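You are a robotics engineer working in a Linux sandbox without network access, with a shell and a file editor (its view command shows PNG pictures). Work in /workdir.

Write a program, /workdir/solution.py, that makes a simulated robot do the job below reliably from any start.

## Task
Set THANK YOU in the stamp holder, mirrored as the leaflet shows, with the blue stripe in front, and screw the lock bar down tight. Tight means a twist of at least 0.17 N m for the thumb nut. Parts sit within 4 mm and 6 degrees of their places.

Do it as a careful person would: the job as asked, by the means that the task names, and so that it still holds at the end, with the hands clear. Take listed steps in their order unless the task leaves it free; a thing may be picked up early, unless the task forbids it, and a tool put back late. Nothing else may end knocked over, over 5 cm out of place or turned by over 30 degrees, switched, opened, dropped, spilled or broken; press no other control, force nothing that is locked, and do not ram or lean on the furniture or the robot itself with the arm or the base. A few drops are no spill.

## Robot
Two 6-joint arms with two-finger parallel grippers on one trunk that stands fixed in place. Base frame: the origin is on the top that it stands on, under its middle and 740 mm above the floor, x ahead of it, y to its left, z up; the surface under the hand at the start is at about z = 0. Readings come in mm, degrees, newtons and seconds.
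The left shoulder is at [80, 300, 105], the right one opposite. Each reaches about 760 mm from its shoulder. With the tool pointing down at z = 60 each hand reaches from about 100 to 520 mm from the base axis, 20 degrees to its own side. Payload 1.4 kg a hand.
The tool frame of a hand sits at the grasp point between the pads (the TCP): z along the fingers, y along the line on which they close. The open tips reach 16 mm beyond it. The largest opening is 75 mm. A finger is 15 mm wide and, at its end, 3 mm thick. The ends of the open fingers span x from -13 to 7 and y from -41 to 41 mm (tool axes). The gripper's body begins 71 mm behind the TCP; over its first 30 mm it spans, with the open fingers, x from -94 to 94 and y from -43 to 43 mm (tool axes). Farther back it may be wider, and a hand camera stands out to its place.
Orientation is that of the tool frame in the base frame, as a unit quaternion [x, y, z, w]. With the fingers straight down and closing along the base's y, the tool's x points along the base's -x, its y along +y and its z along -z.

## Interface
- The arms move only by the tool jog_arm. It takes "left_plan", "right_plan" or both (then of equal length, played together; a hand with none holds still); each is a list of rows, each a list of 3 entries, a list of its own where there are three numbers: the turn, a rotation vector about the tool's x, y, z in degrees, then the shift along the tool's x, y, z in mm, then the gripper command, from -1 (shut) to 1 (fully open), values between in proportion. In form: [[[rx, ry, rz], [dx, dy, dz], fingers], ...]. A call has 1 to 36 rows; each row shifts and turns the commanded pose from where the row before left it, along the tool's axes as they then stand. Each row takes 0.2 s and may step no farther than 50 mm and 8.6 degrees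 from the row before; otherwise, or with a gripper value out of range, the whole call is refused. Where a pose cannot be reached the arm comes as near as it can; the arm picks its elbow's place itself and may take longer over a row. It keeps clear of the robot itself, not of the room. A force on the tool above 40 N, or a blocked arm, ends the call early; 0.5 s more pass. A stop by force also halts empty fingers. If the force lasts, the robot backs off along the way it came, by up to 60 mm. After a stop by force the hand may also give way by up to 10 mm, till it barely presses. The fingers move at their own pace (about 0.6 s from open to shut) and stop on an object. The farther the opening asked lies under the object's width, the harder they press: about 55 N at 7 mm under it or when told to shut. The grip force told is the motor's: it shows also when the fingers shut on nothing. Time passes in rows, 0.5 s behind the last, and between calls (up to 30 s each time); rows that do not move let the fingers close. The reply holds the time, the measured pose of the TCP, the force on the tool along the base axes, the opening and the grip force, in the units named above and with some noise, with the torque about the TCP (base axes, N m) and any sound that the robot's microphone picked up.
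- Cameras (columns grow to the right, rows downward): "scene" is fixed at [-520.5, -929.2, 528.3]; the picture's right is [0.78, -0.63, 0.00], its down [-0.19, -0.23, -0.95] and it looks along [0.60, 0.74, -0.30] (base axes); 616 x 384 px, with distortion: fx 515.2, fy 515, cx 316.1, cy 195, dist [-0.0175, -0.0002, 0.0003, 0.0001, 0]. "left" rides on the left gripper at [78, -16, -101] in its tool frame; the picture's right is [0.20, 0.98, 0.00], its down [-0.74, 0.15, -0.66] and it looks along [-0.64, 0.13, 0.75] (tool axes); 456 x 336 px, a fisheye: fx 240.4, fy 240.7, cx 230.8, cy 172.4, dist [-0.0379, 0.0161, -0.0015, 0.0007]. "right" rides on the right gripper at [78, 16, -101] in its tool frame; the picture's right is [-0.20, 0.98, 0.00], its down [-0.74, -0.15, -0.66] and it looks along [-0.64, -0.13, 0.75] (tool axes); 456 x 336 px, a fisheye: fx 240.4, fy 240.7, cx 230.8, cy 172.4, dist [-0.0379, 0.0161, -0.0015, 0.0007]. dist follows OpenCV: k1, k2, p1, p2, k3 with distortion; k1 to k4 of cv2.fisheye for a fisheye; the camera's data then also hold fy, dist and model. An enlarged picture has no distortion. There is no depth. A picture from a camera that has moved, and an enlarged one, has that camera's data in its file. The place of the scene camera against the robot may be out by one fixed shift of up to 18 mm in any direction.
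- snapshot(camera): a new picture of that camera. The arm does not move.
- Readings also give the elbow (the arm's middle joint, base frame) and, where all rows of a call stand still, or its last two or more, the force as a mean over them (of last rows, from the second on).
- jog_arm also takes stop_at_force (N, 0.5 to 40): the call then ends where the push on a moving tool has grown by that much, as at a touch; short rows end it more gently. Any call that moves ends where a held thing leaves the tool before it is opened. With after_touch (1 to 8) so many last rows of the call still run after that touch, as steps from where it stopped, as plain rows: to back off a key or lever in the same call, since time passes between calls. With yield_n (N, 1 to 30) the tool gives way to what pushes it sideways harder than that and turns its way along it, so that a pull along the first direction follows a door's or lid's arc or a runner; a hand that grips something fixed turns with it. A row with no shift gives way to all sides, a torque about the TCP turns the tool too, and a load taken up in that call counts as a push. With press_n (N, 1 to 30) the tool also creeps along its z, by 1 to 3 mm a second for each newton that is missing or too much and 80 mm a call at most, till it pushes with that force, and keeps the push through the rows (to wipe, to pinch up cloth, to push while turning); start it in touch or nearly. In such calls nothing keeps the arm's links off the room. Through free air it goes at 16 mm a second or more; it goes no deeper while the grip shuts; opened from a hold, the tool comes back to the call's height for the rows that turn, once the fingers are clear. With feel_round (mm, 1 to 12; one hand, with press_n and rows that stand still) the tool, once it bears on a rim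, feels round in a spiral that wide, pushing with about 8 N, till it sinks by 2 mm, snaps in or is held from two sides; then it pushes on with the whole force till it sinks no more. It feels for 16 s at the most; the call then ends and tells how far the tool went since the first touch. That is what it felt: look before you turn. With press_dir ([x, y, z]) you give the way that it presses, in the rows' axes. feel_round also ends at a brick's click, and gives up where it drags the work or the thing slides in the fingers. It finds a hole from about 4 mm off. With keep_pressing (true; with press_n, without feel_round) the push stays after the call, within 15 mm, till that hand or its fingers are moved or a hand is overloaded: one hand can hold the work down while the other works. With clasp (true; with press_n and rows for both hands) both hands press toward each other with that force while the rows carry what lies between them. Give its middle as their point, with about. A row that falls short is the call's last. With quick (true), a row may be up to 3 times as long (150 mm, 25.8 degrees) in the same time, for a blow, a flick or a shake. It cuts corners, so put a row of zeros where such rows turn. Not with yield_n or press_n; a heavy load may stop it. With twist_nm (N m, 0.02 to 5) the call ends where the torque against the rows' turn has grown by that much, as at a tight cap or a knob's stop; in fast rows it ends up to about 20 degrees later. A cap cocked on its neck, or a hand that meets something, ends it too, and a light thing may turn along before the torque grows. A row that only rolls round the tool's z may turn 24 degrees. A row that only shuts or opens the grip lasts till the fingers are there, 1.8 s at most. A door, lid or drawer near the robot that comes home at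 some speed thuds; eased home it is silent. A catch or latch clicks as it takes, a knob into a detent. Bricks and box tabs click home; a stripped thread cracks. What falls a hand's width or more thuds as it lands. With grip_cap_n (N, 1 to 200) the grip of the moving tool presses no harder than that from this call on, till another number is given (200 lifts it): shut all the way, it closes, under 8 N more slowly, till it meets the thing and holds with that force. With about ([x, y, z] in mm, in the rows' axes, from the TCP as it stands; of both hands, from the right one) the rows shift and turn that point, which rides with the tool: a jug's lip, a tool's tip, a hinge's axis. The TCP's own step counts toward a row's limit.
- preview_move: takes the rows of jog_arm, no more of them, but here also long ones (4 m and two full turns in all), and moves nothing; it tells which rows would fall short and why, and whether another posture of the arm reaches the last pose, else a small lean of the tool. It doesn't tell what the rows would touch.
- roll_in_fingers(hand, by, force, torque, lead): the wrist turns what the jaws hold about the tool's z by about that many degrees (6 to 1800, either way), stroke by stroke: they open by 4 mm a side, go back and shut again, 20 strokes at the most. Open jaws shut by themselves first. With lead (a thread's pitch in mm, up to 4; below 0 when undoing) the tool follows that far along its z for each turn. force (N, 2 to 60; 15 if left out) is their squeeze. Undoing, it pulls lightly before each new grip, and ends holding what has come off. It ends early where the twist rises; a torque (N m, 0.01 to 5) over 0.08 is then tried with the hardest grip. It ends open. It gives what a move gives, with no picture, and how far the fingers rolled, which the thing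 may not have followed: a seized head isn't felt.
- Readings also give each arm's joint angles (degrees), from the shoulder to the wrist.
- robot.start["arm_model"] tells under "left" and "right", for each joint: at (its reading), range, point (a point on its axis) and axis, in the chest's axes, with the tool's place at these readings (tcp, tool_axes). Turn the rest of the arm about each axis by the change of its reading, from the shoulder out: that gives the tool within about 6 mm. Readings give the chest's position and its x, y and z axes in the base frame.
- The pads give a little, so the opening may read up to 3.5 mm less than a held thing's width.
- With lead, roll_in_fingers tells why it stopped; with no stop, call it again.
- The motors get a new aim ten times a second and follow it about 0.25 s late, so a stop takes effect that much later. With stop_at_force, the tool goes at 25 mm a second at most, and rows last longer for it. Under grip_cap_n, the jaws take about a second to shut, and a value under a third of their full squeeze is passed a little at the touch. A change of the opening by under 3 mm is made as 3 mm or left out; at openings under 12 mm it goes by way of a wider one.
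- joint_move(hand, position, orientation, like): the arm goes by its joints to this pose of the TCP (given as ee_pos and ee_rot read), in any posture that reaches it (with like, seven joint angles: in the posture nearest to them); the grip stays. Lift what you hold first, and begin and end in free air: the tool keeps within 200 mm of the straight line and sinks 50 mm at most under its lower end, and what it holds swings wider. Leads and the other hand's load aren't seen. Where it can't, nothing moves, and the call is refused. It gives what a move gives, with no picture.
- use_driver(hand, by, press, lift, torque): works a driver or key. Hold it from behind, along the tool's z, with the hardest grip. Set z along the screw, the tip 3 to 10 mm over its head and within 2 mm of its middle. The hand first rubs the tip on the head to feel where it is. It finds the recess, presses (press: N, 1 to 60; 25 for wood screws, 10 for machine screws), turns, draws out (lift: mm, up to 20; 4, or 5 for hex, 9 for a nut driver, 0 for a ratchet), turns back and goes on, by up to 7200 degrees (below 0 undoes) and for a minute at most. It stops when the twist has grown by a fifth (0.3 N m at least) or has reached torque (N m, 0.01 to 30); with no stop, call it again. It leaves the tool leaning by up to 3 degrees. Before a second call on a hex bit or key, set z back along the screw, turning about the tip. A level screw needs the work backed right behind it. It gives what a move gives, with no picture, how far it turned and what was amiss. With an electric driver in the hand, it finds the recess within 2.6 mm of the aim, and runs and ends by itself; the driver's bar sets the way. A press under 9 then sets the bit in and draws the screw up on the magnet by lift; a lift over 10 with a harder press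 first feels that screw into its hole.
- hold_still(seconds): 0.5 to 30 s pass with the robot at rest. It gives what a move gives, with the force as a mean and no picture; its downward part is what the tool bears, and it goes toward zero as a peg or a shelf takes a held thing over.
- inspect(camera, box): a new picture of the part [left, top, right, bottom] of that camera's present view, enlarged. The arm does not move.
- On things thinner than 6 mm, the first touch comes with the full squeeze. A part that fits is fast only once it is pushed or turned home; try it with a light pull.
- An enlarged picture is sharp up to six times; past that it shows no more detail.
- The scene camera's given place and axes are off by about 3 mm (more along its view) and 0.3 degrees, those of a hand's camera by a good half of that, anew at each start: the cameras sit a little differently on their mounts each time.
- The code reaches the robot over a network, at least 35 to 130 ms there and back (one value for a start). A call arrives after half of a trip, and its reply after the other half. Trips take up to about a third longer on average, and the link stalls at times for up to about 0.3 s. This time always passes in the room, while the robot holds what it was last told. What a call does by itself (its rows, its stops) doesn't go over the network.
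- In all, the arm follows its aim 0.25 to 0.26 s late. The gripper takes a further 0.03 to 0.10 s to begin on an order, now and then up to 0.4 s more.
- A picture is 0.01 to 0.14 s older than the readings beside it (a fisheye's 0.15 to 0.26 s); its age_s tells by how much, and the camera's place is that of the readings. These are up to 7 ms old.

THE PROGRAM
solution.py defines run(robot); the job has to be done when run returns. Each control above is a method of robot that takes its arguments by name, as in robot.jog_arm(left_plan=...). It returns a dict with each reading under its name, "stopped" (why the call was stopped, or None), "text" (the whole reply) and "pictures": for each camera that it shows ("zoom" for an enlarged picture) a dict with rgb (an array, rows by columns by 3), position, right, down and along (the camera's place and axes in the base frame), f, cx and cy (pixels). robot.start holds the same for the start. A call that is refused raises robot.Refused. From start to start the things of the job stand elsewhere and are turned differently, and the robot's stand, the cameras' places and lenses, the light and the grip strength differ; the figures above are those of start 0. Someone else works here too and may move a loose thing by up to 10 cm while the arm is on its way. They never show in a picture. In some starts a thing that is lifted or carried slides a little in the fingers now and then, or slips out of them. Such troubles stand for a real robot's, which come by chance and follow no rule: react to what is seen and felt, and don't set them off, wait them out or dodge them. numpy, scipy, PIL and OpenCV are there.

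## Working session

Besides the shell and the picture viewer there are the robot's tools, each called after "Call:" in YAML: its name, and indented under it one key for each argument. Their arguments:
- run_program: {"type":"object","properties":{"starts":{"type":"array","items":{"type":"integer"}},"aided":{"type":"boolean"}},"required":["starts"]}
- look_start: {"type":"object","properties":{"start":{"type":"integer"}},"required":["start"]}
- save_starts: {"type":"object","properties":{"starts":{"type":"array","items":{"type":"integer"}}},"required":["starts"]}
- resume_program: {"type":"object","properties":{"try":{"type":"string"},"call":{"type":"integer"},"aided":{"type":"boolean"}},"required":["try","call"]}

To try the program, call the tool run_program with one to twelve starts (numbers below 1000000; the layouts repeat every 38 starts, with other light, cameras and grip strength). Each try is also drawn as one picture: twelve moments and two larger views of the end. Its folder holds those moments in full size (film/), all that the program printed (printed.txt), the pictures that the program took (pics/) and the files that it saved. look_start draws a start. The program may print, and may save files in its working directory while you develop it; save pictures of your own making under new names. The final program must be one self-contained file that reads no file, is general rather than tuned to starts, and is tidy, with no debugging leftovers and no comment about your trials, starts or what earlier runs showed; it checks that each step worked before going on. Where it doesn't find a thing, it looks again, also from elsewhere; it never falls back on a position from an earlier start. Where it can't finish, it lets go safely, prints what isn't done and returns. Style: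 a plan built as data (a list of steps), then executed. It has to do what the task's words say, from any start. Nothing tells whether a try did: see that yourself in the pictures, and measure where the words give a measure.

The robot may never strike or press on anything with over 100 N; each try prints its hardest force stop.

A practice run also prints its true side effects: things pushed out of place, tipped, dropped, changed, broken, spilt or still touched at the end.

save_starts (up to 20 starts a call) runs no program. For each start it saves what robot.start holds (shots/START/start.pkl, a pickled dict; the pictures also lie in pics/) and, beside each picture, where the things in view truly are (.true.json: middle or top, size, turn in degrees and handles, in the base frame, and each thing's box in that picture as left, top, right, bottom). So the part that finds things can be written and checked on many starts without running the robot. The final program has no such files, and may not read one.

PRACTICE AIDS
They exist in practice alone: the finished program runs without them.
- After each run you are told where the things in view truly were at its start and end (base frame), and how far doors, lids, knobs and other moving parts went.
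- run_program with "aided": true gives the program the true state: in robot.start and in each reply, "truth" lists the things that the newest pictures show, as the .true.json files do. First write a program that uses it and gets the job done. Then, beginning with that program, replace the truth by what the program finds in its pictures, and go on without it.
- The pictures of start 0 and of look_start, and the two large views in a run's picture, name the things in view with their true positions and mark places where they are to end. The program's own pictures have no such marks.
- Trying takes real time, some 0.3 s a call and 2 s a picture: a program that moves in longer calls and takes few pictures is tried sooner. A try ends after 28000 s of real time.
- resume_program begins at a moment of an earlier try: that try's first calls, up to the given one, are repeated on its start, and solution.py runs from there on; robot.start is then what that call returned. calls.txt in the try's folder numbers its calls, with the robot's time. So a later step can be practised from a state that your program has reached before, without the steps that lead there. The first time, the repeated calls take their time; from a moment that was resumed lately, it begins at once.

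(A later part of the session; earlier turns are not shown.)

```bash
cd /workdir && cat dev/parts/30_shapes.py dev/parts/40_find.py dev/parts/50_calibration.py dev/parts/60_arm.py
```

```text
# ------------------------------------------------------- the things' shapes

# The holder's origin is on the table under the middle of its rib; x runs along the rib, and the
# blue stripe lies toward -y.
FLOOR, RIB_TOP, WALL_TOP = 12.0, 17.85, 22.65
POCKET_END, POCKET_INNER, POCKET_OUTER = 51.1, 9.0, 34.07
STUD_X, STUD_RADIUS, STUD_TOP = 72.0, 3.5, 42.0


def box(low, high, place=np.eye(4), inset=0.0):
    return place, np.minimum(low, high) + inset, np.maximum(low, high) - inset


class Holder:
    rough, depth_error, turn_error = .2, .001, (.1, .1, .1)
    low, high = (-90, -51.8, 2), (90, 44.85, FLOOR)
    stripe_middle = -46.5
    parts = ([box(low, high, inset=.25), box((-82.7, -POCKET_INNER, 0), (82.7, POCKET_INNER, RIB_TOP), inset=.25)]
             + [box((-57, s * POCKET_OUTER, 0), (57, s * 39.8, WALL_TOP), inset=.25) for s in (-1, 1)]
             + [box((t * POCKET_END, s * POCKET_INNER, 0), (t * 57, s * 39.8, WALL_TOP), inset=.25)
                for s in (-1, 1) for t in (-1, 1)]
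             + [box((s * STUD_X - 5, -5, 0), (s * STUD_X + 5, 5, STUD_TOP)) for s in (-1, 1)])

    def __init__(self):
        step, (x, front, back, z) = 4, (40.05, -50.45, -42.6, 12.7)
        end, inner, outer, top = POCKET_END, POCKET_INNER, POCKET_OUTER, WALL_TOP
        lines = [((-x, front, z), (x, front, z), (0, -1, 0), BLUE), ((-x, back, z), (x, back, z), (0, 1, 0), BLUE)]
        for s in (-1, 1):
            lines += [((s * x, front, z), (s * x, back, z), (s, 0, 0), BLUE),
                      ((-end, s * outer, top), (end, s * outer, top), (0, s, 0), RIM),
                      ((-57, s * 39.8, top), (57, s * 39.8, top), (0, -s, 0), FOLD),
                      ((-82.7, s * inner, RIB_TOP), (82.7, s * inner, RIB_TOP), (0, -s, 0), RIM),
                      ((s * 82.7, -inner, RIB_TOP), (s * 82.7, inner, RIB_TOP), (-s, 0, 0), FOLD)]
            for t in (-1, 1):
                lines += [((t * end, s * inner, top), (t * end, s * outer, top), (t, 0, 0), RIM),
                          ((t * 57, s * inner, top), (t * 57, s * 39.8, top), (-t, 0, 0), FOLD)]
        self.lines = np.vstack([straight_edge(*line, step) for line in lines])

    def edges(self, eye):
        edges = np.vstack(box_edges(self.low, self.high, eye, PLATE, FOLD, (4, 4, 4)) + [self.lines])
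        return edges[~hidden(edges[:, :3], eye, self.parts)]


HOLDER = Holder()

# The middle lines of each letter's strokes, as seen on its block from above.
RING = [(5.6 * np.cos(t), 7.1 * np.sin(t)) for t in np.linspace(0, 2 * np.pi, 25)]
BOWL = [(5.5 * np.cos(t), -1.8 - 5.4 * np.sin(t)) for t in np.linspace(0, np.pi, 13)]
STROKES = {
    "T": [[(-7, 7), (7, 7)], [(0, 7), (0, -8.5)]],
    "H": [[(-5.5, -8.5), (-5.5, 8.5)], [(5.5, -8.5), (5.5, 8.5)], [(-5.5, 0), (5.5, 0)]],
    "A": [[(-6.1, -8.1), (0, 8.1), (6.1, -8.1)], [(-4, -3.2), (4, -3.2)]],
    "N": [[(-5.7, -8.5), (-5.7, 8.5)], [(5.7, -8.5), (5.7, 8.5)], [(-5.3, -7.7), (5.3, 7.7)]],
    "K": [[(5.7, -8.5), (5.7, 8.5)], [(-6.1, 7.7), (4.8, -1.9)], [(-6.1, -7.7), (1.2, 1.2)]],
    "Y": [[(0, -8.5), (0, -.7)], [(-6.2, 7.6), (0, -.7), (6.2, 7.6)]],
    "O": [RING + RING[1:2]],
    "U": [[(5.5, 8.5)] + BOWL + [(-5.5, 8.5)]],
    "V": [[(-6.1, 8.1), (0, -8.1), (6.1, 8.1)]],
    "E": [[(5.7, -8.5), (5.7, 8.5)], [(-7, 7), (5.7, 7)], [(-4.5, 0), (5.7, 0)], [(-7, -7), (5.7, -7)]],
    "L": [[(5.7, -8.5), (5.7, 8.5)], [(-7, -7), (5.7, -7)]],
}
STROKE_WIDTH = 3.0


def glyph_outlines(name):
    """Polygons that together cover a glyph."""
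    if name == "heart":
        t = np.linspace(0, 2 * np.pi, 60)
        y = 13 * np.cos(t) - 5 * np.cos(2 * t) - 2 * np.cos(3 * t) - np.cos(4 * t)
        return [np.c_[7.8 * np.sin(t) ** 3, .495 * y + 1.2]]
    outlines = []
    for line in map(np.array, STROKES[name]):
        across = np.diff(line, axis=0)[:, ::-1] * (1.0, -1.0)
        across *= STROKE_WIDTH / 2 / norm(across, 1)[:, None]
        outlines += [np.array([a + n, b + n, b - n, a - n]) for a, b, n in zip(line, line[1:], across)]
        outlines += [np.array([p + m, p + n, p - m, p - n]) for p, m, n in zip(line[1:], across, across[1:])]
    return outlines


class Block:
    """A wooden block with a raised glyph, upright toward +y; its origin is the middle of its foot."""
    rough, depth_error, turn_error = .2, .005, (.5, .5, .5)
    low, high = (-10, -12, 0), (10, 12, 30)
    relief = 33.0
    raster, half = 10, 16

    def __init__(self, name):
        self.name = name
        self.turns = 2 if name in ("H", "N", "O") else 1
        self.mask = np.zeros((2 * self.half * self.raster + 1,) * 2, np.uint8)
        for outline in glyph_outlines(name):
            cv2.fillPoly(self.mask, [((outline + self.half) * self.raster).round().astype(np.int32)], 1)
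        rim = np.vstack([c[::10, 0] for c in cv2.findContours(self.mask, cv2.RETR_LIST, cv2.CHAIN_APPROX_NONE)[0]])
        slope = np.dstack(np.gradient(cv2.GaussianBlur(self.mask.astype(np.float32), (0, 0), 5))[::-1])[rim[:, 1], rim[:, 0]]
        straight = norm(slope, 1) > .92 * np.median(norm(slope, 1))
        self.rim = rim[straight] / self.raster - self.half
        self.outward = -slope[straight] / norm(slope[straight], 1)[:, None]

    def inked(self, points):
        index = np.clip(((points + self.half) * self.raster).round().astype(int), 0, len(self.mask) - 1)
        return self.mask[index[..., 1], index[..., 0]] > 0

    def edges(self, eye):
        edges = box_edges(self.low, self.high, eye, WOOD, FOLD, (1.2, 1.2, 1.2), .5)
        if eye[2] > self.relief + 5:
            facing = ((eye[:2] - self.rim) * self.outward).sum(1) > 0
            z = np.where(facing, self.high[2], self.relief)
            run = (eye[:2] - self.rim) / (eye[2] - z)[:, None]
            heights = np.linspace(self.high[2], self.relief, 6)[:, None] - z
            clear = ~self.inked(self.rim + .5 * self.outward + heights[..., None] * run).any(0)
            outward = np.c_[self.outward, np.zeros(len(z))]
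            edges.append(edge_points(np.c_[self.rim, z], np.cross((0, 0, 1), outward), outward, INK)[clear])
        return np.vstack(edges)


class Bar:
    """The lock bar, with its length along x."""
    name, turns = "bar", 2
    rough, depth_error, turn_error = .2, .012, (2.5, 1, .2)
    low, high = (-82.2, -8.75, 0), (82.2, 8.75, 12)
    hole = 3.75

    def edges(self, eye):
        return np.vstack(box_edges(self.low, self.high, eye, INK, None, (5, .8, 1.5), .7)
                         + [round_edge((s * STUD_X, 0, self.high[2]), self.hole, 1, FOLD, 20) for s in (-1, 1)])


class Nut:
    """A knurled thumb nut."""
    name, turns = "nut", 360
    rough, depth_error, turn_error = .4, .01, (2, 2, 1000)
    low, high = (-12.5, -12.5, 0), (12.5, 12.5, 13)
    radius, hole, boss = 12.2, 3.2, 3.6

    def edges(self, eye):
        top = round_edge((0, 0, self.high[2]), self.radius, 1, BRASS, 48)
        foot = round_edge((0, 0, self.boss), self.radius, 1, BRASS, 48)
        facing = ((eye - top[:, :3]) * top[:, 6:9]).sum(1) > 0
        top[facing, 9:] = FOLD
        return np.vstack([top, foot[facing], round_edge((0, 0, self.high[2]), self.hole, 1, FOLD, 20)])


BLOCKS = {name: Block(name) for name in list(STROKES) + ["heart"]}
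BAR, NUT = Bar(), Nut()
# ---------------------------------------------------------- finding things

def holder_guesses(view, centre, half):
    """Where the holder would stand, for each blue stripe in view."""
    plan = Plan(view, centre, half, FLOOR, 1.0)
    bluer, cooler = plan.blue - plan.green, -plan.warmth
    mask = (bluer > plan.level(bluer) + .22) & (cooler > plan.level(cooler) + .5)
    guesses = []
    for points in plan.blobs(mask, 200, 1300):
        place, length, width = strip_of(points)
        if 55 < length < 105 and width < 16:
            guesses += [place @ flat(0, 0, turn) @ shift(y=-HOLDER.stripe_middle) for turn in (0, 180)]
    return guesses
# ------------------------------------------------------------- calibration

# What sets an arm apart from its readings, with the usual size and spread of each part.
OFFSET, STAND, MOUNT, FLEX, LOCAL = slice(0, 6), slice(6, 12), slice(12, 18), 18, slice(19, 25)
LOCAL_SPREAD = np.array([.12, .08, .08, .12, .12, .12])
ERROR_MEAN = np.r_[0, 1.7, 0, 0, 0, 0, 0, -1.4, 0, 2, 0, -3, np.zeros(6), 1.1, np.zeros(6)]
ERROR_SPREAD = np.r_[1.2, .8, .6, 4, 2, 5, .6, .6, .1, 15, 3, 3, .25, .25, .25, 2, 2, 2, .4, LOCAL_SPREAD]
ERRORS = len(ERROR_MEAN)


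def stand_of(side, error):
    return shift(*arm_foot(side)) @ from_vector(error[STAND]) @ shift(*-arm_foot(side))


def joint_error(q, error):
    result = error[OFFSET] + error[LOCAL]
    result[3] += error[FLEX] * np.sin(np.radians(q[1:4].sum()))
    return result


def true_tool(side, q, error):
    return stand_of(side, error) @ forward(side, q + joint_error(q, error))


class Calibration:
    """Kalman filter over the errors of both arms and the holder's place on the table."""

    HOLDER = slice(2 * ERRORS, 2 * ERRORS + 3)

    def __init__(self):
        self.mean = np.r_[ERROR_MEAN, ERROR_MEAN, 0, 0, 0]
        self.cov = np.diag(np.r_[ERROR_SPREAD, ERROR_SPREAD, 1, 1, 1] ** 2)

    @staticmethod
    def part(side):
        return slice(0, ERRORS) if side > 0 else slice(ERRORS, 2 * ERRORS)

    def error(self, side):
        return self.mean[self.part(side)]

    @property
    def holder(self):
        return flat(*self.mean[self.HOLDER])

    def loosen_holder(self, spread):
        self.cov[self.HOLDER, self.HOLDER] += np.diag(np.array([spread, spread, spread / 2]) ** 2)

    def reset_holder(self, place):
        self.mean[self.HOLDER] = place[0, 3], place[1, 3], yaw_of(place)
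        self.loosen_holder(100)

    def moved(self, side, change):
        """What is left of an arm's error changes with its posture."""
        index = np.arange(len(self.mean))[self.part(side)][LOCAL]
        keep = np.exp(-norm(change) / 25 - np.minimum(abs(change), .3))
        self.mean[index] *= keep
        self.cov[index] *= keep[:, None]
        self.cov[:, index] *= keep
        self.cov[index, index] += (1 - keep ** 2) * LOCAL_SPREAD ** 2

    def observe(self, view, sight, gate, is_holder=False):
        """Take in the sight of something that stands on the table; gives its place, or None if it cannot."""
        mean, cov = self.mean, self.cov
        if not is_holder:
            guess = view.camera(mean) @ sight.pose
            mean = np.r_[mean, guess[:2, 3], yaw_of(guess)]
            cov = block_diag(cov, np.eye(3) * 100 ** 2)
        state = mean
        for _ in range(3):
            miss, slope = jacobian(lambda x: to_vector(inv(view.camera(x) @ sight.pose) @ flat(*x[-3:])), state)
            miss = miss + slope @ (mean - state)
            weight = np.linalg.inv(slope @ cov @ slope.T + sight.cov)
            gain = cov @ slope.T @ weight
            state = mean - gain @ miss
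        sight.surprise = np.sqrt(miss @ weight @ miss)
        if sight.surprise > gate:
            return None
        size = len(self.mean)
        cov = (cov - gain @ slope @ cov)[:size, :size]
        self.mean, self.cov = state[:size], (cov + cov.T) / 2
        return flat(*state[-3:])
# --------------------------------------------------------------------- arm

DRAG = np.array([.65, .9, .85, .85, .65, .9])          # a moving joint trails its aim by this much
BREAKAWAY = np.array([1.1, 1.9, -1.3, 1.2, -1.3, 1.1])  # a short push of this size just frees it
ALL_JOINTS, WRIST_JOINTS = np.ones(6), np.array([0, 0, 0, 1, 1, 1])
SAG = np.array([0, .2, .2, 0, 0, 0])                   # a joint at rest lies this much past its aim
WIND_UP = np.array([.13, .07, .03, .08, .18, .15])     # the motor's turn against its link, per degree of lead
BACKLASH, TAUT = 0.13, 0.45                            # of the first joint, and the lead that takes it up
ROW_SHIFT, ROW_TURN, CALL_ROWS = 48.0, 8.3, 36
FULL_OPENING = 75.0


class Interrupted(Trouble):
    """The robot ended a move early."""


def row_share(a, b):
    """The step between two poses, as a share of the longest row."""
    step = to_vector(inv(a) @ b)
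    return max(norm(step[:3]) / ROW_TURN, norm(step[3:]) / ROW_SHIFT)


class Arm:
    """One arm: where it truly is, moves that allow for its friction, and its camera."""

    def __init__(self, robot, name, calibration):
        self.robot, self.name, self.side, self.calibration = robot, name, SIDES[name], calibration
        self.lens = robot.start["pictures"][name]
        self.q = np.delete(robot.start["arm_model"][name]["at"], 2)
        self.mount = inv(forward(self.side, self.q)) @ camera_pose(self.lens)
        self.aim, self.phase = None, 1
        self.opening = FULL_OPENING
        self.read(robot.start)

    # Where it is

    def read(self, reply):
        q = np.delete(reply[self.name + "_joint angles"], 2)
        position, slope = jacobian(lambda v: forward(self.side, v)[:3, 3], q)
        self.note(q + slope.T @ np.linalg.solve(slope @ slope.T + np.eye(3), reply[self.name + "_ee_pos"] - position))
        self.width = reply[self.name + "_gripper_width"]
        self.reply = reply

    def note(self, motors):
        """The links' angles follow from the motors' and from how hard these push."""
        self.lead = np.zeros(6) if self.aim is None else inverse(self.side, self.aim) + SAG - motors
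        q = motors - WIND_UP * np.clip(self.lead, -4, 4)
        q[0] -= BACKLASH * np.tanh(self.lead[0] / .08)
        self.calibration.moved(self.side, np.where(abs(q - self.q) > .05, q - self.q, 0))
        self.q = q

    def tool_at(self, q):
        return true_tool(self.side, q, self.calibration.error(self.side))

    @property
    def tool(self):
        return self.tool_at(self.q)

    def joints_for(self, tool):
        """The readings at which the tool truly has this pose, or None."""
        error = self.calibration.error(self.side)
        q = inverse(self.side, inv(stand_of(self.side, error)) @ tool)
        return None if q is None else q - joint_error(q, error)

    def room(self, tool):
        return joint_room(self.joints_for(tool))

    def joints_near(self, tool):
        """Readings for this place of the tool, with the fingers tipped outward as far as the wrist needs."""
        radial = tool[:2, 3] - arm_foot(self.side)[:2]
        swing = rot_z(np.degrees(np.arctan2(radial[1], radial[0])))
        for lean in range(0, 60, 2):
            q = self.joints_for(pose(swing @ rot_y(-lean) @ swing.T @ tool[:3, :3], tool[:3, 3]))
            if q is not None and joint_room(np.r_[q[:5], 0]) > 1.5:
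                return np.clip(q, JOINT_LOW + 1, JOINT_HIGH - 1)
        raise Trouble("out of reach")

    def raised(self, tool, height):
        return self.joints_near(shift(z=max(height - tool[2, 3], 0)) @ tool)

    # Commands

    def find_aim(self):
        """Make the commanded pose known by commanding the present one."""
        self.aim = forward(self.side, np.clip(self.q - SAG, JOINT_LOW + .5, JOINT_HIGH - .5))
        self.read(self.robot.joint_move(hand=self.name, position=self.aim[:3, 3].tolist(),
                                        orientation=Rotation.from_matrix(self.aim[:3, :3]).as_quat().tolist()))

    def jog(self, rows, **options):
        grip = float(np.clip(2 * self.opening / FULL_OPENING - 1, -1, 1))
        plan = [[list(map(float, row[:3])), list(map(float, row[3:])), grip] for row in rows]
        self.read(self.robot.jog_arm(**{self.name + "_plan": plan}, **options))
        if self.reply["stopped"] or "out of reach" in self.reply["text"]:
            self.aim = None
            raise Interrupted(self.reply["stopped"] or "out of reach")

    def send(self, aims, **options):
        """Command these joint angles, one row each."""
        if self.aim is None:
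            self.find_aim()
        rows = []
        for q in aims:
            start, end = self.aim, forward(self.side, np.clip(q, JOINT_LOW + .2, JOINT_HIGH - .2))
            count = int(row_share(start, end)) + 1
            for k in range(count):
                rows.append(np.round(to_vector(inv(self.aim) @ blend(start, end, (k + 1) / count)), 1))
                self.aim = self.aim @ from_vector(rows[-1])
        for k in range(0, len(rows), CALL_ROWS):
            self.jog(rows[k:k + CALL_ROWS], **options)

    def follow(self, path, speed=0.8):
        """Pass through these joint angles, leading each joint by its drag."""
        points = [self.q]
        for q in path:
            start = points[-1]
            length = sum(row_share(forward(self.side, start + (q - start) * k / 4),
                                   forward(self.side, start + (q - start) * (k + 1) / 4)) for k in range(4))
            points += list(np.linspace(start, q, int(length / speed) + 2)[1:])
        aims, way = [], np.zeros(6)
        for before, q in zip(points, points[1:]):
            way = np.where(abs(q - before) > .03, np.sign(q - before), way)
            aims.append(q - SAG + way * DRAG)
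        self.send(aims + [aims[-1]] * 2 + [self.resting(points[-1], way[0])])
        self.tauten()

    def resting(self, q, way=0):
        """The aim that leaves the joints at rest there, with the first one's backlash taken up."""
        return q - SAG + np.eye(6)[0] * np.copysign(TAUT, way or self.lead[0])

    def tauten(self):
        if abs(self.lead[0]) < .12:
            self.send([self.resting(self.q)])

    def line_to(self, start, end):
        """Joint angles along a straight line of the tool, or None where it leaves the arm's reach."""
        count = int(2 * row_share(start, end)) + 1
        path = [self.joints_for(blend(start, end, (k + 1) / count)) for k in range(count)]
        return None if min(map(joint_room, path)) < 0 else path

    def slide(self, *poses, speed=0.8):
        lines = [self.line_to(a, b) for a, b in zip((self.tool,) + poses, poses)]
        if None in lines:
            raise Trouble("out of reach")
        self.follow(sum(lines, []), speed)

    def jiggle(self, path, joints=ALL_JOINTS, first=1.25, fading=7):
        """Pass through these joint angles with short pushes to and fro, which undo the friction and die away."""
        sizes = [1.05] * (len(path) - 1) + list(np.linspace(first, .7, fading))
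        aims = []
        for k, size in enumerate(sizes):
            q = path[min(k, len(path) - 1)] - SAG
            self.phase = -self.phase
            aims += [q + self.phase * size * joints * BREAKAWAY, q]
        self.send(aims + [self.resting(path[-1], 1)])
        self.tauten()

    def ease(self, *poses, step=2.5, **options):
        """Move the tool slowly and exactly along straight lines; it gives way to what it meets."""
        path = []
        for start, end in zip((self.tool,) + poses, poses):
            count = int(norm(end[:3, 3] - start[:3, 3]) / step) + 1
            path += [self.joints_for(blend(start, end, (k + 1) / count)) for k in range(count)]
        if min(map(joint_room, path)) < 0:
            raise Trouble("out of reach")
        self.jiggle(path, **options)

    def miss(self, target, held=np.eye(4), q=None):
        """Turn and shift from a target to what rides on the tool, in the target's axes."""
        return to_vector(inv(target) @ self.tool_at(self.q if q is None else q) @ held)

    def settle(self, target, held, tolerance, rounds=6):
        """Bring what rides on the tool to a target; by the wrist alone where that will do, as it is finer."""
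        for _ in range(rounds):
            miss, slope = jacobian(lambda q: self.miss(target, held, q) / tolerance, self.q)
            if abs(miss).max() < 1:
                return True
            change = -np.linalg.pinv(slope * WRIST_JOINTS) @ miss
            if abs(miss + slope @ change).max() < .8 and joint_room(self.q + change) > 1:
                self.jiggle([self.q + change], WRIST_JOINTS)
            else:
                self.ease(target @ inv(held), step=6)
        return abs(self.miss(target, held) / tolerance).max() < 1

    def grip(self, opening, **options):
        self.opening = opening
        self.jog([np.zeros(6)] * 2, **options)

    # Its camera

    def view_of(self, picture):
        self.note(inverse(self.side, camera_pose(picture) @ inv(self.mount)))
        side, q, mount = self.side, self.q, self.mount

        def camera(state=None):
            error = (self.calibration.mean if state is None else state)[Calibration.part(side)]
            return true_tool(side, q, error) @ mount @ from_vector(error[MOUNT])

        return View(picture, camera, inv(self.camera_on_tool), self.width)

    @property
    def camera_on_tool(self):
        return self.mount @ from_vector(self.calibration.error(self.side)[MOUNT])

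    def snapshot(self):
        return self.view_of(self.robot.snapshot(camera=self.name)["pictures"][self.name])

    def zoom_box(self, points, tool=None):
        """The part of the camera's picture that shows these points, or None."""
        local = apply(inv((self.tool if tool is None else tool) @ self.camera_on_tool), points)
        pixels = project(self.lens, local)
        size = np.array(self.lens["rgb"].shape[1::-1])
        low, high = np.clip(pixels.min(0), 0, size), np.clip(pixels.max(0), 0, size)
        if (high - low).min() < 10 or local[:, 2].max() < 0:
            return None
        return [int(v) for v in np.r_[low, high]]

    def zoom(self, points):
        box = self.zoom_box(points)
        if box is None:
            return None
        return self.view_of(self.robot.inspect(camera=self.name, box=box)["pictures"]["zoom"])
```

```bash
cd /workdir && cat dev/exp.py solution.py dev/logw.py dev/offl.py dev/pics.py dev/build.py
```

```text
import sys; sys.path.insert(0,'/workdir/dev')
from prog import *
from logw import Log
np.set_printoptions(precision=2,suppress=True,linewidth=200)
IN=lambda a:np.array([a,-5,97,84,55,90.]); OUT=lambda a:np.array([a,-5,97,84,125,-90.]); MID=lambda a:np.array([a,-5,90,84,90,0.])
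def tpose(t):
    T=flat(t['centre'][0],t['centre'][1],t.get('yaw',0))
    return T@shift(y=3.5) if 'holder' in t['name'] else T
class Rig:
    def __init__(s,robot):
        s.r=Log(robot); s.cal=Calibration(); s.arms=[Arm(s.r,n,s.cal) for n in SIDES]; s.found=False
    def truth(s):
        T={}
        for n,k,r,tag in s.r.log:
            for t in r.get('truth') or []: T[t['name'] if t['name'] not in('heart block','thumb nut') else (t['name'],round(t['centre'][0]/30),round(t['centre'][1]/30))]=t
        return list(T.values())
    def H(s): return [tpose(t) for t in s.truth() if 'holder' in t['name']][0]
    def world(s,t): return s.cal.holder@inv(s.H())@tpose(t)
    def start(s):
        for a in s.arms:
            a.opening=0; a.follow([np.r_[a.q[0],a.q[1]-15,a.q[2]+2,84,90,0],MID(a.q[0]),IN(0)])
        for a in s.arms:
            v=a.snapshot(); c=v.camera()[:2,3]
            for g in holder_guesses(v,c,400):
                z=a.zoom(apply(g,corners((-110,-70,0),(110,70,20))))
                si=fit_shape(z,HOLDER,inv(z.camera())@g,12,[4,4,4,10,10,20])
                if si.score>.45 and si.shown>.4:
                    if not s.found: s.cal.reset_holder(z.camera()@si.pose); s.found=True
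                    s.cal.observe(z,si,6,True); print('holder',a.name,si.score,si.shown,si.surprise); break
        for a in s.arms: s.park(a)
    def park(s,a):
        a.follow([a.raised(a.tool,130),MID(min(a.q[0],0)),MID(-30)])
    def travel(s,a,T,z=120):
        a.follow([a.raised(a.tool,z),a.raised(T,z),a.joints_near(T)])
    def see_holder(s,a,reach=6,covers=(),say=True):
        z=a.zoom(apply(s.cal.holder,corners((-100,-60,0),(100,55,20))))
        si=fit_shape(z,HOLDER,inv(z.camera())@s.cal.holder,reach,[2,2,2,6,6,6],covers,starts=3)
        d=to_vector(inv(s.cal.holder)@z.camera()@si.pose)
        ok=si.score>.4 and s.cal.observe(z,si,6,True) is not None
        if say: print(' see',a.name,'%.2f %.2f %.1f'%(si.score,si.shown,si.surprise),d,ok)
        return ok
    def calibrate(s,a):
        c=s.cal.holder[:2,3]; rad=c-arm_foot(a.side)[:2]; az=np.degrees(np.arctan2(rad[1],rad[0])); a.opening=75
        for k,(roll,z) in enumerate(((0,120),(-70,90),(70,90))):
            s.travel(a,tool_down(*c,z,az+roll*a.side),110)
            if k==0:
                v=a.zoom(apply(s.cal.holder,corners((-140,-100,0),(140,100,20))))
                sis=[fit_shape(v,HOLDER,inv(v.camera())@g,12,[4,4,4,10,10,20],starts=3) for g in holder_guesses(v,c,150)]
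                si=max(sis,key=lambda si:si.score); s.cal.observe(v,si,6,True); print('first',si.score,si.surprise)
            else: s.see_holder(a,12)
    def yaw_for(s,a,p,yaws,z):
        return max(yaws,key=lambda y:min(a.room(tool_down(p[0],p[1],z,y)),20)-.01*abs(wrap(y-np.degrees(np.arctan2(p[1]-300*a.side,p[0]-60)))))
def shape_of(t):
    n=t['name']
    return BAR if 'bar' in n else NUT if 'nut' in n else BLOCKS['heart'] if 'heart' in n else BLOCKS[n.split()[1].upper()]
def bounds(sh,place,m): return apply(place,corners(np.array(sh.low)-m,np.array(sh.high)+m))
def look(R,a,sh,g,reach=6,m=14,covers=(),obs=True):
    v=a.zoom(bounds(sh,g,m)); C=inv(v.camera())
    si=fit_shape(v,sh,C@g,reach,[2,2,4,5,5,5],[(C@p,l,h) for p,l,h in covers],starts=4)
    d=to_vector(inv(g)@v.camera()@si.pose)
    p=R.cal.observe(v,si,7) if obs and si.score>.35 else None
    print(' look',sh.name,'%.2f %.2f %.1f'%(si.score,si.shown,si.surprise),d)
    return p if obs else v.camera()@si.pose
def in_hand(R,a,sh,held,covers=(),reach=4):
    v=a.zoom(bounds(sh,a.tool@held,6)); C=inv(v.camera()); v.hand=v.hand_mask(0,-3)
    w=sh.high[1]-1
    cov=[(C@p,l,h) for p,l,h in covers]+[box((-20,s*w,-30),(8,s*(w+9),16.5),inv(a.camera_on_tool)) for s in(-1,1)]
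    si=fit_shape(v,sh,inv(a.camera_on_tool)@held,reach,[1.5,4,1.5,3,2,3],cov,starts=4)
    h=a.camera_on_tool@si.pose
    print(' hand',sh.name,'%.2f %.2f'%(si.score,si.shown),to_vector(inv(held)@h),'w',a.width)
    return h if si.score>.3 else held
def see(R,a,covers=()):
    v=a.zoom(apply(R.cal.holder,corners((-100,-60,0),(100,55,20)))); C=inv(v.camera())
    si=fit_shape(v,HOLDER,C@R.cal.holder,4,[2,2,2,6,6,6],[(C@p,l,h) for p,l,h in covers],starts=2)
    d=to_vector(inv(R.cal.holder)@v.camera()@si.pose)
    if si.score>.33: R.cal.observe(v,si,6,True)
    print(' see %.2f %.2f %.1f'%(si.score,si.shown,si.surprise),d)
def pick(R,a,sh,g,G,opening):
    a.opening=opening
    R.travel(a,shift(z=35)@g@G,110)
    R.r.snapshot(camera=a.name); n=[t for t in R.r.log[-1][2]['truth'] if 'block' in t['name'] or 'bar' in t['name'] or 'nut' in t['name']]
    n=min([R.world(t) for t in n if shape_of(t) is sh],key=lambda p:apart(p,g))
    if apart(n,g)>10: print('moved'); g=flat(n[0,3],n[1,3],yaw_of(g)+wrap(yaw_of(n)-yaw_of(g),360/sh.turns)); R.travel(a,shift(z=35)@g@G,70)
    p=look(R,a,sh,g,12)
    fix=lambda p,g:p if sh is not NUT else flat(p[0,3],p[1,3],yaw_of(g))
    g=fix(p,g)
    a.slide(shift(z=20)@g@G)
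    g=fix(look(R,a,sh,g,4),g)
    a.ease(shift(z=17)@g@G,g@G,step=4); print(' down',a.miss(g@G))
    a.settle(g@G,np.eye(4),np.array([3,3,2,1.2,3,1.2]),3); print(' down',a.miss(g@G))
    a.grip(0); held=inv(a.tool)@g; held[1,3]=0; print(' grip',a.width,a.reply[a.name+'_grasp_force'],a.miss(g@G))
    a.slide(shift(z=40)@g@G); h=in_hand(R,a,sh,held); print(' held vs plan',to_vector(G@h))
    return held,h

def quiet(go):
    def run(robot):
        import contextlib,traceback
        with open('out.txt','w') as f, contextlib.redirect_stdout(f):
            R=Rig(robot)
            try: go(R)
            except Exception: traceback.print_exc(file=f)
            finally: R.r.save()
    return run

class Load:
    def __init__(s,a,sh,held):
        s.a,s.sh=a,sh; s.local=inv(a.camera_on_tool)@held; s.cov=np.diag(np.array([.35,.7,.5,.8,1.5,.9])**2)
    @property
    def held(s): return s.a.camera_on_tool@s.local
    def look(s,covers=()):
        a,sh=s.a,s.sh
        v=a.zoom(bounds(sh,a.tool@s.held,6)); C=inv(v.camera()); v.hand=v.hand_mask(0,-3); w=sh.high[1]-1
        cov=[(C@p,l,h) for p,l,h in covers]+[box((-20,k*w,-30),(8,k*(w+9),16.5),inv(a.camera_on_tool)) for k in(-1,1)]
        si=fit_shape(v,sh,s.local,4,[1.5,4,1.5,3,2,3],cov,starts=4)
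        d=to_vector(inv(s.local)@si.pose); W=np.linalg.inv(s.cov+si.cov); sur=np.sqrt(d@W@d)
        if sur>4.5: s.cov=s.cov+np.diag(np.array([.3,5,.3,3,.3,3])**2); W=np.linalg.inv(s.cov+si.cov)
        K=s.cov@W; s.local=s.local@from_vector(K@d); s.cov=s.cov-K@s.cov+np.diag(np.array([.05,.2,.05,.1,.05,.1])**2)
        print(' load %.2f %.1f'%(si.score,sur),d,K@d)
def push_j2(a,depth):
    q0=a.q.copy(); sl=jacobian(lambda q:a.tool_at(q)[2:3,3],q0)[1][0,1]; u=depth/-sl+1
    a.send([a.resting(q0)+np.eye(6)[1]*x for x in np.r_[np.linspace(1.3,u,5),u]])
import sys; sys.path.insert(0,'/workdir/dev')
from exp import *
def tr(R,name):
    return [(t['centre'],t['yaw'],t['tilt']) for t in R.r.log[-1][2].get('truth') or [] if name in t['name']]
def trials(R,a,L,slot,cov,tol,n):
    for k in range(20):
        a.ease(slot(46)@inv(L.held),step=4); L.look(); see(R,a,cov())
        ok=a.settle(slot(43.7),L.held,tol); m=a.miss(slot(43.7),L.held)
        if k%2==0: push_j2(a,9); txt=''
        else:
            try: a.jog([np.zeros(6)]*2,press_n=8,feel_round=4,press_dir=list(a.tool[:3,:3].T@[0,0,-1.]))
            except Interrupted as e: pass
            a.aim=None
        m2=a.miss(slot(42),L.held); print('TRIAL',L.sh.name,'j2' if k%2==0 else 'feel',ok,m,m2,a.reply['clock'],a.reply[a.name+'_force'])
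        if k>=n and k%2==0 and m2[5]<-3: return
        a.ease(shift(z=3)@a.tool if m2[5]>-2 else slot(45)@inv(L.held),step=3,fading=2)
def go(R):
    R.start()
    for a in R.arms: R.calibrate(a); R.park(a)
    t=[t for t in R.truth() if 'bar' in t['name']][0]; g=R.world(t); opts=[]
    for a in R.arms:
        for s1,s2,lean in itertools.product((0,180),(0,180),(0,10,20,-10)):
            G=tool_down(0,0,22,0,lean); gg=g@flat(0,0,s1); S=flat(0,0,s2,RIB_TOP)
            room=min(a.room(shift(z=dz)@p@G) for p in(gg,R.cal.holder@S) for dz in(0,45))
            opts.append((min(room,8)-abs(lean)*.1,a,G,gg,S))
    sc,a,G,g,S=max(opts,key=lambda o:o[0]); print('bar',a.name,sc)
    h0,held=pick(R,a,BAR,g,G,45); L=Load(a,BAR,h0); L.look()
    slot=lambda z:R.cal.holder@S@shift(z=z-RIB_TOP)
    R.travel(a,slot(56)@inv(L.held),110)
    cov=lambda:[box(BAR.low,BAR.high,a.tool@L.held)]
    see(R,a,cov()); trials(R,a,L,slot,cov,np.array([2,1,.25,.4,.4,1.]),4)
    a.grip(30); a.slide(shift(z=40)@a.tool)
    p=look(R,a,BAR,slot(RIB_TOP),8,8,(),False); last=a
    nuts=[t for t in R.truth() if 'nut' in t['name']]; opts=[]
    for a in R.arms:
        for t,s in itertools.product(nuts,(-1,1)):
            g=R.world(t); c=R.cal.holder@shift(s*72)
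            az=lambda p:np.degrees(np.arctan2(p[1,3]-300*a.side,p[0,3]-60))
            gg=flat(g[0,3],g[1,3],az(g)); cc=flat(c[0,3],c[1,3],az(c))
            room=min([a.room(shift(z=dz)@gg@tool_down(0,0,20,0)) for dz in(0,40)]+[a.room(shift(z=dz)@cc@tool_down(0,0,50,0)) for dz in(0,40)])
            opts.append((min(room,15)-(20 if norm(g[:2,3])<190 else 0),a,gg,s,az(c)))
    sc,a,g,s,az=max(opts,key=lambda o:o[0]); print('nut',a.name,sc,s)
    if a is not last: R.park(last)
    G=tool_down(0,0,21,0); h0,held=pick(R,a,NUT,g,G,50); L=Load(a,NUT,h0); L.look()
    def at(z,yaw):
        c=R.cal.holder@shift(s*72); return flat(c[0,3],c[1,3],yaw,z)
    slot=lambda z:at(z,az)
    R.travel(a,slot(56)@inv(L.held),110)
    bar=lambda:[box(BAR.low,BAR.high,R.cal.holder@shift(z=RIB_TOP))]
    cov=lambda:[box(NUT.low,NUT.high,a.tool@L.held)]+bar()
    see(R,a,cov()); trials(R,a,L,slot,cov,np.array([1.5,1.5,5,.4,.4,1.]),4)
    a.ease(slot(34)@inv(L.held)); print(' low',a.miss(slot(36),L.held),tr(R,'nut'))
    z=36.
    def turn(angle,step,**o):
        T=a.tool; c=at(0,0); n=int(angle/step)
        path=[a.joints_for(shift(z=-k/n*angle/360)@c@flat(0,0,-angle*k/n)@inv(c)@T) for k in range(1,n+1)]
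        aims=[];way=np.zeros(6)
        for b,q in zip([a.q]+path,path):
            way=np.where(abs(q-b)>.03,np.sign(q-b),way); aims.append(q-SAG+way*DRAG)
        try: a.send(aims+[aims[-1]]*2,**o); st=''
        except Interrupted as e: st=str(e)
        r=a.reply; print(' turn %.0f'%wrap(yaw_of(T@tool_down(0,0,0,0))-yaw_of(a.tool@tool_down(0,0,0,0))+-angle),st,'lead',a.lead,r[a.name+'_ft_torque'],r[a.name+'_force'],r[a.name+'_grasp_force'],r['clock'])
        return st
    turn(80,8)
    for k in range(16):
        a.grip(36,grip_cap_n=200); a.slide(shift(z=14)@a.tool,speed=.5)
        T=lambda dz:at(z+dz,az+90)@G
        a.slide(at(z+14,az)@G,T(14)); see(R,a,bar()+[box(NUT.low,NUT.high,at(z,0))])
        p=look(R,a,NUT,at(z,0),4,10,(),False); z=float(np.clip(p[2,3],30,37)); print('  z %.1f'%p[2,3],tr(R,'nut'),tr(R,'holder'))
        a.ease(T(0),step=4); m=a.miss(T(0)); a.grip(0,grip_cap_n=18); print('  miss',m[3:],a.miss(T(0))[3:])
        if turn(176,8,twist_nm=.35): break
    for ang in(2,2,2,2):
        c=at(0,0); a.ease(c@flat(0,0,-ang)@inv(c)@a.tool); r=a.reply; print(' static',a.lead,r[a.name+'_ft_torque'],r[a.name+'_force'])
    for ang in(4,8,12): turn(ang,1)
    a.grip(36,grip_cap_n=200); a.slide(shift(z=40)@a.tool); a.zoom(bounds(NUT,slot(34),25)); print([t for t in R.r.log[-1][2]['truth'] if 'nut' in t['name']])
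    R.park(a)
run=quiet(go)
import pickle,time,re
class Log:
    def __init__(s,robot,keep=True):
        s.r=robot; s.start=robot.start; s.Refused=robot.Refused; s.log=[('start',{},robot.start,None)]; s.tag=None; s.n=0
    def __getattr__(s,n):
        def f(**k):
            r=getattr(s.r,n)(**k); s.n+=1; s.log.append((n,k,r,s.tag))
            if n not in('snapshot','inspect'):
                odd=[l for l in r['text'].split('\n') if l.strip() and not re.match(r'(clock|left_|right_|chest|left joints allow|right joints allow)',l) and not re.match(r'(done|ran|moved)\b[^;:]*$',l)]
                if odd: print('   #%d %s:'%(s.n,n),' | '.join(odd)[:400])
            return r
        return f
    def save(s): pickle.dump(s.log,open('log.pkl','wb'))
"""offline replay of survey logs"""
import sys; sys.path.insert(0,'/workdir/dev')
import subprocess; subprocess.run(['python','/workdir/dev/build.py'],check=True)
from prog import *
import pickle,glob,time
from sheet import sheet
np.set_printoptions(precision=2,suppress=True,linewidth=200)
RUNS=sorted(glob.glob('/workdir/runs/01[45]_start*'))
def tpose(t):
    T=flat(t['centre'][0],t['centre'][1],t['yaw'])
    return T@shift(y=3.5) if 'holder' in t['name'] else T
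def load(run):
    log=pickle.load(open(run+'/log.pkl','rb'))
    class R: start=log[0][2]
    cal=Calibration(); arms={n:Arm(R,n,cal) for n in SIDES}; truth={}
    def views():
        for n,k,r,tag in log[1:]:
            for t in r.get('truth') or []: truth[(t['name'],tuple(t['centre']))]=t
            if n in('snapshot','inspect'):
                a=arms[k['camera']]; yield a,a.view_of(list(r['pictures'].values())[0]),n,tag
            else:
                for a in arms.values(): a.read(r)
    for n,k,r,tag in log:
        for t in r.get('truth') or []: truth[(t['name'],tuple(t['centre']))]=t
    return cal,arms,truth,views()
def centre_of(view,z=0):
    C=view.camera(); d=C[:3,:3]@np.r_[(view.size/2-[view.picture['cx'],view.picture['cy']])/view.f,1]
    return C[:3,3]+d*(z-C[2,3])/d[2]
def draw(view,shape,place,sc=1,im=None,col=(0,255,0)):
    if im is None: im=cv2.resize(view.picture['rgb'][:,:,::-1],None,fx=sc,fy=sc,interpolation=cv2.INTER_CUBIC)
    for p in view.pixels(apply(place,shape.edges(inv(place)[:3,3])[:,:3])):
        if abs(p).max()<3000: cv2.circle(im,tuple(((p+.5)*sc-.5).round().astype(int).tolist()),1 if sc>1 else 0,col,-1)
    return im
def replay(run):
    """yields (arm,view,name,tag) with the aim tracked"""
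    log=pickle.load(open(run+'/log.pkl','rb'))
    class R: start=log[0][2]
    cal=Calibration(); arms={n:Arm(R,n,cal) for n in SIDES}
    def views():
        for n,k,r,tag in log[1:]:
            if n in('snapshot','inspect'):
                if k['camera'] in arms: a=arms[k['camera']]; yield a,a.view_of(list(r['pictures'].values())[0]),n,tag
            elif n=='joint_move':
                a=arms[k['hand']]; a.aim=pose(Rotation.from_quat(k['orientation']).as_matrix(),k['position']); a.read(r)
            elif n=='jog_arm':
                a=arms['left' if 'left_plan' in k else 'right']
                if a.aim is not None:
                    for row in k[a.name+'_plan']: a.aim=a.aim@from_vector(row[0]+row[1])
                if r['stopped'] or 'out of reach' in r['text']: a.aim=None
                a.read(r)
            elif 'hand' in k: a=arms[k['hand']]; a.aim=None; a.read(r)
    return cal,arms,views(),log
import sys,pickle,cv2; sys.path.insert(0,'/workdir/dev')
from sheet import sheet
log=pickle.load(open(sys.argv[1]+'/log.pkl','rb'))
P=[(i,list(r['pictures'].values())[0]['rgb']) for i,(n,k,r,t) in enumerate(log) if n in('inspect','snapshot')]
if len(sys.argv)==2: print([i for i,p in P]); sys.exit()
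want=[]
for w in sys.argv[3:]:
    if '-' in w: a,b=map(int,w.split('-')); want+=[i for i,p in P if a<=i<=b]
    else: want.append(int(w))
ims=[]
for i in want:
    im=dict(P)[i][:,:,::-1].copy(); cv2.putText(im,str(i),(3,18),0,.6,(0,0,255),2); ims.append(im)
c=int(sys.argv[2]); sheet(ims,'/tmp/a.png',c,min(1,1500/456/c))
import glob
src='\n\n'.join(open(f).read().strip('\n')+'\n' for f in sorted(glob.glob('/workdir/dev/parts/*.py')))
open('/workdir/dev/prog.py','w').write(src)
compile(src,'prog.py','exec')
```

```bash
cd /workdir && grep " turn\|  z \|static" runs/026_start21/out.txt | cut -c1-150 | tail -26; tail -3 runs/026_start21/out.txt | cut -c1-600;  tail -3 runs/026_start9/out.txt | cut -c1-600; cat runs/026_start9/printed.txt | tail -20 | cut -c1-400; ls runs/026_start9
```

```text
 turn -0  lead [ 0.28 -0.85  0.87 -0.32  0.33 -1.27] [-0.09, -0.09, 0.01] [0.2, -1.3, -0.6] 15.9 1371.8
  z 33.2 [([289.0, 31.0, 39.0], -57.0, 0), ([127.0, -126.0, 7.0], -83.0, 0)] [([286.0, -39.0, 21.0], -90.0, 0)]
 turn -0  lead [ 0.03 -1.1   1.24 -0.61 -0.1  -1.62] [-0.05, -0.03, 0.08] [0.1, -1.1, 1.8] 14.7 1397.4
  z 32.8 [([289.0, 31.0, 38.0], 126.0, 0), ([127.0, -126.0, 7.0], -83.0, 0)] [([286.0, -39.0, 21.0], -90.0, 0)]
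 turn -0  lead [ 0.23 -0.79  0.83 -0.33 -0.08 -1.31] [-0.02, -0.05, 0.09] [0.9, -1.8, 0.7] 15.2 1423.4
  z 32.1 [([289.0, 31.0, 38.0], -51.0, 0), ([127.0, -126.0, 7.0], -83.0, 0)] [([286.0, -39.0, 21.0], -90.0, 0)]
 turn -0  lead [ 0.11 -1.17  1.29 -0.72  0.02 -1.54] [-0.04, -0.06, 0.03] [0.0, -0.7, 0.9] 15.0 1449.0
  z 31.8 [([289.0, 31.0, 37.0], 134.0, 0), ([127.0, -126.0, 7.0], -83.0, 0)] [([286.0, -39.0, 21.0], -90.0, 0)]
 turn -1  lead [ 0.12 -1.01  1.12 -0.47 -0.04 -1.54] [-0.08, -0.08, 0.08] [0.1, -1.8, 2.2] 15.3 1476.3
  z 31.1 [([289.0, 31.0, 37.0], -41.0, 0), ([127.0, -126.0, 7.0], -83.0, 0)] [([286.0, -39.0, 21.0], -90.0, 0)]
 turn -1  lead [ 0.41 -1.11  1.1  -0.51 -0.44 -2.05] [0.02, 0.02, 0.17] [1.7, -1.1, 1.1] 17.7 1502.4
  z 30.6 [([289.0, 31.0, 36.0], 166.0, 0), ([127.0, -126.0, 7.0], -83.0, 0)] [([286.0, -39.0, 21.0], -90.0, 0)]
 turn -1  lead [ 0.28 -0.91  0.85 -0.37 -0.21 -1.97] [-0.04, -0.05, 0.14] [1.6, -1.2, 1.1] 17.7 1530.2
  z 30.7 [([289.0, 31.0, 36.0], 166.0, 0), ([127.0, -126.0, 7.0], -83.0, 0)] [([286.0, -39.0, 21.0], -90.0, 0)]
 turn -1  lead [ 0.33 -0.98  0.92 -0.46 -0.74 -1.81] [-0.02, -0.05, 0.14] [0.6, -1.6, 0.0] 18.0 1558.3
  z 30.8 [([289.0, 31.0, 36.0], 165.0, 0), ([127.0, -126.0, 7.0], -83.0, 0)] [([286.0, -39.0, 21.0], -90.0, 0)]
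 turn -1  lead [ 0.57 -0.93  0.85 -0.4  -0.29 -1.81] [-0.01, -0.02, 0.15] [1.5, -1.0, 1.5] 17.5 1586.3
  z 30.6 [([289.0, 31.0, 36.0], 164.0, 0), ([127.0, -126.0, 7.0], -83.0, 0)] [([286.0, -39.0, 21.0], -90.0, 0)]
 turn -1  lead [ 0.35 -1.2   1.3  -0.7   0.48 -2.  ] [0.03, 0.02, 0.17] [1.0, -1.4, 0.4] 17.7 1615.2
 static [ 0.34  0.07 -0.05  0.19  0.05 -0.67] [-0.07, -0.03, 0.04] [0.3, 0.6, 0.9]
 static [ 0.31 -0.11  0.13  0.   -0.05 -1.1 ] [0.01, 0.03, 0.12] [1.8, 0.3, 0.0]
 static [ 0.35 -0.21  0.28 -0.07  0.   -0.99] [0.02, 0.08, 0.06] [1.3, 0.3, -0.6]
 static [ 0.3  -0.15  0.24 -0.14  0.   -0.93] [0.01, 0.05, 0.07] [0.4, -0.3, -0.2]
 turn -1  lead [-0.05 -0.97  0.88 -0.67 -0.05 -1.72] [0.01, 0.02, 0.11] [0.2, -1.1, 0.6] 16.9 1631.4
 turn -1  lead [-0.06 -0.99  1.05 -0.81  0.07 -1.59] [-0.02, -0.03, 0.03] [1.3, -0.2, 2.0] 15.7 1634.0
 turn -2  lead [ 0.01 -1.2   1.31 -1.04  0.18 -2.23] [-0.02, 0.02, 0.2] [0.6, -1.5, 1.2] 16.1 1637.4
 turn -1  lead [-0.06 -0.99  1.05 -0.81  0.07 -1.59] [-0.02, -0.03, 0.03] [1.3, -0.2, 2.0] 15.7 1634.0
 turn -2  lead [ 0.01 -1.2   1.31 -1.04  0.18 -2.23] [-0.02, 0.02, 0.2] [0.6, -1.5, 1.2] 16.1 1637.4
[{'name': 'thumb nut', 'centre': [289.0, 31.0, 36.0], 'size': [25.0, 25.0, 13.0], 'yaw': 163.0, 'tilt': 0, 'foot_top_z': [30.0, 43.0]}, {'name': 'thumb nut', 'centre': [127.0, -126.0, 7.0], 'size': [25.0, 25.0, 13.0], 'yaw': -83.0, 'tilt': 0, 'foot_top_z': [0.0, 13.0]}]
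 turn -1  lead [ 0.03 -0.92  0.89 -0.84  0.04  1.56] [0.03, -0.04, 0.15] [1.4, 0.3, 1.3] 15.7 1605.6
 turn -2  lead [ 0.17 -1.04  1.08 -1.09  0.02  2.43] [0.04, -0.04, 0.21] [1.2, -0.2, 2.5] 18.3 1609.0
[{'name': 'thumb nut', 'centre': [256.0, -51.0, 36.0], 'size': [25.0, 25.0, 13.0], 'yaw': 54.0, 'tilt': 0, 'foot_top_z': [30.0, 43.0]}, {'name': 'thumb nut', 'centre': [123.0, -119.0, 7.0], 'size': [25.0, 25.0, 13.0], 'yaw': -177.0, 'tilt': 0, 'foot_top_z': [0.0, 13.0]}]
calls.txt
film
film.png
log.pkl
out.txt
pics
printed.txt
solution.py
```

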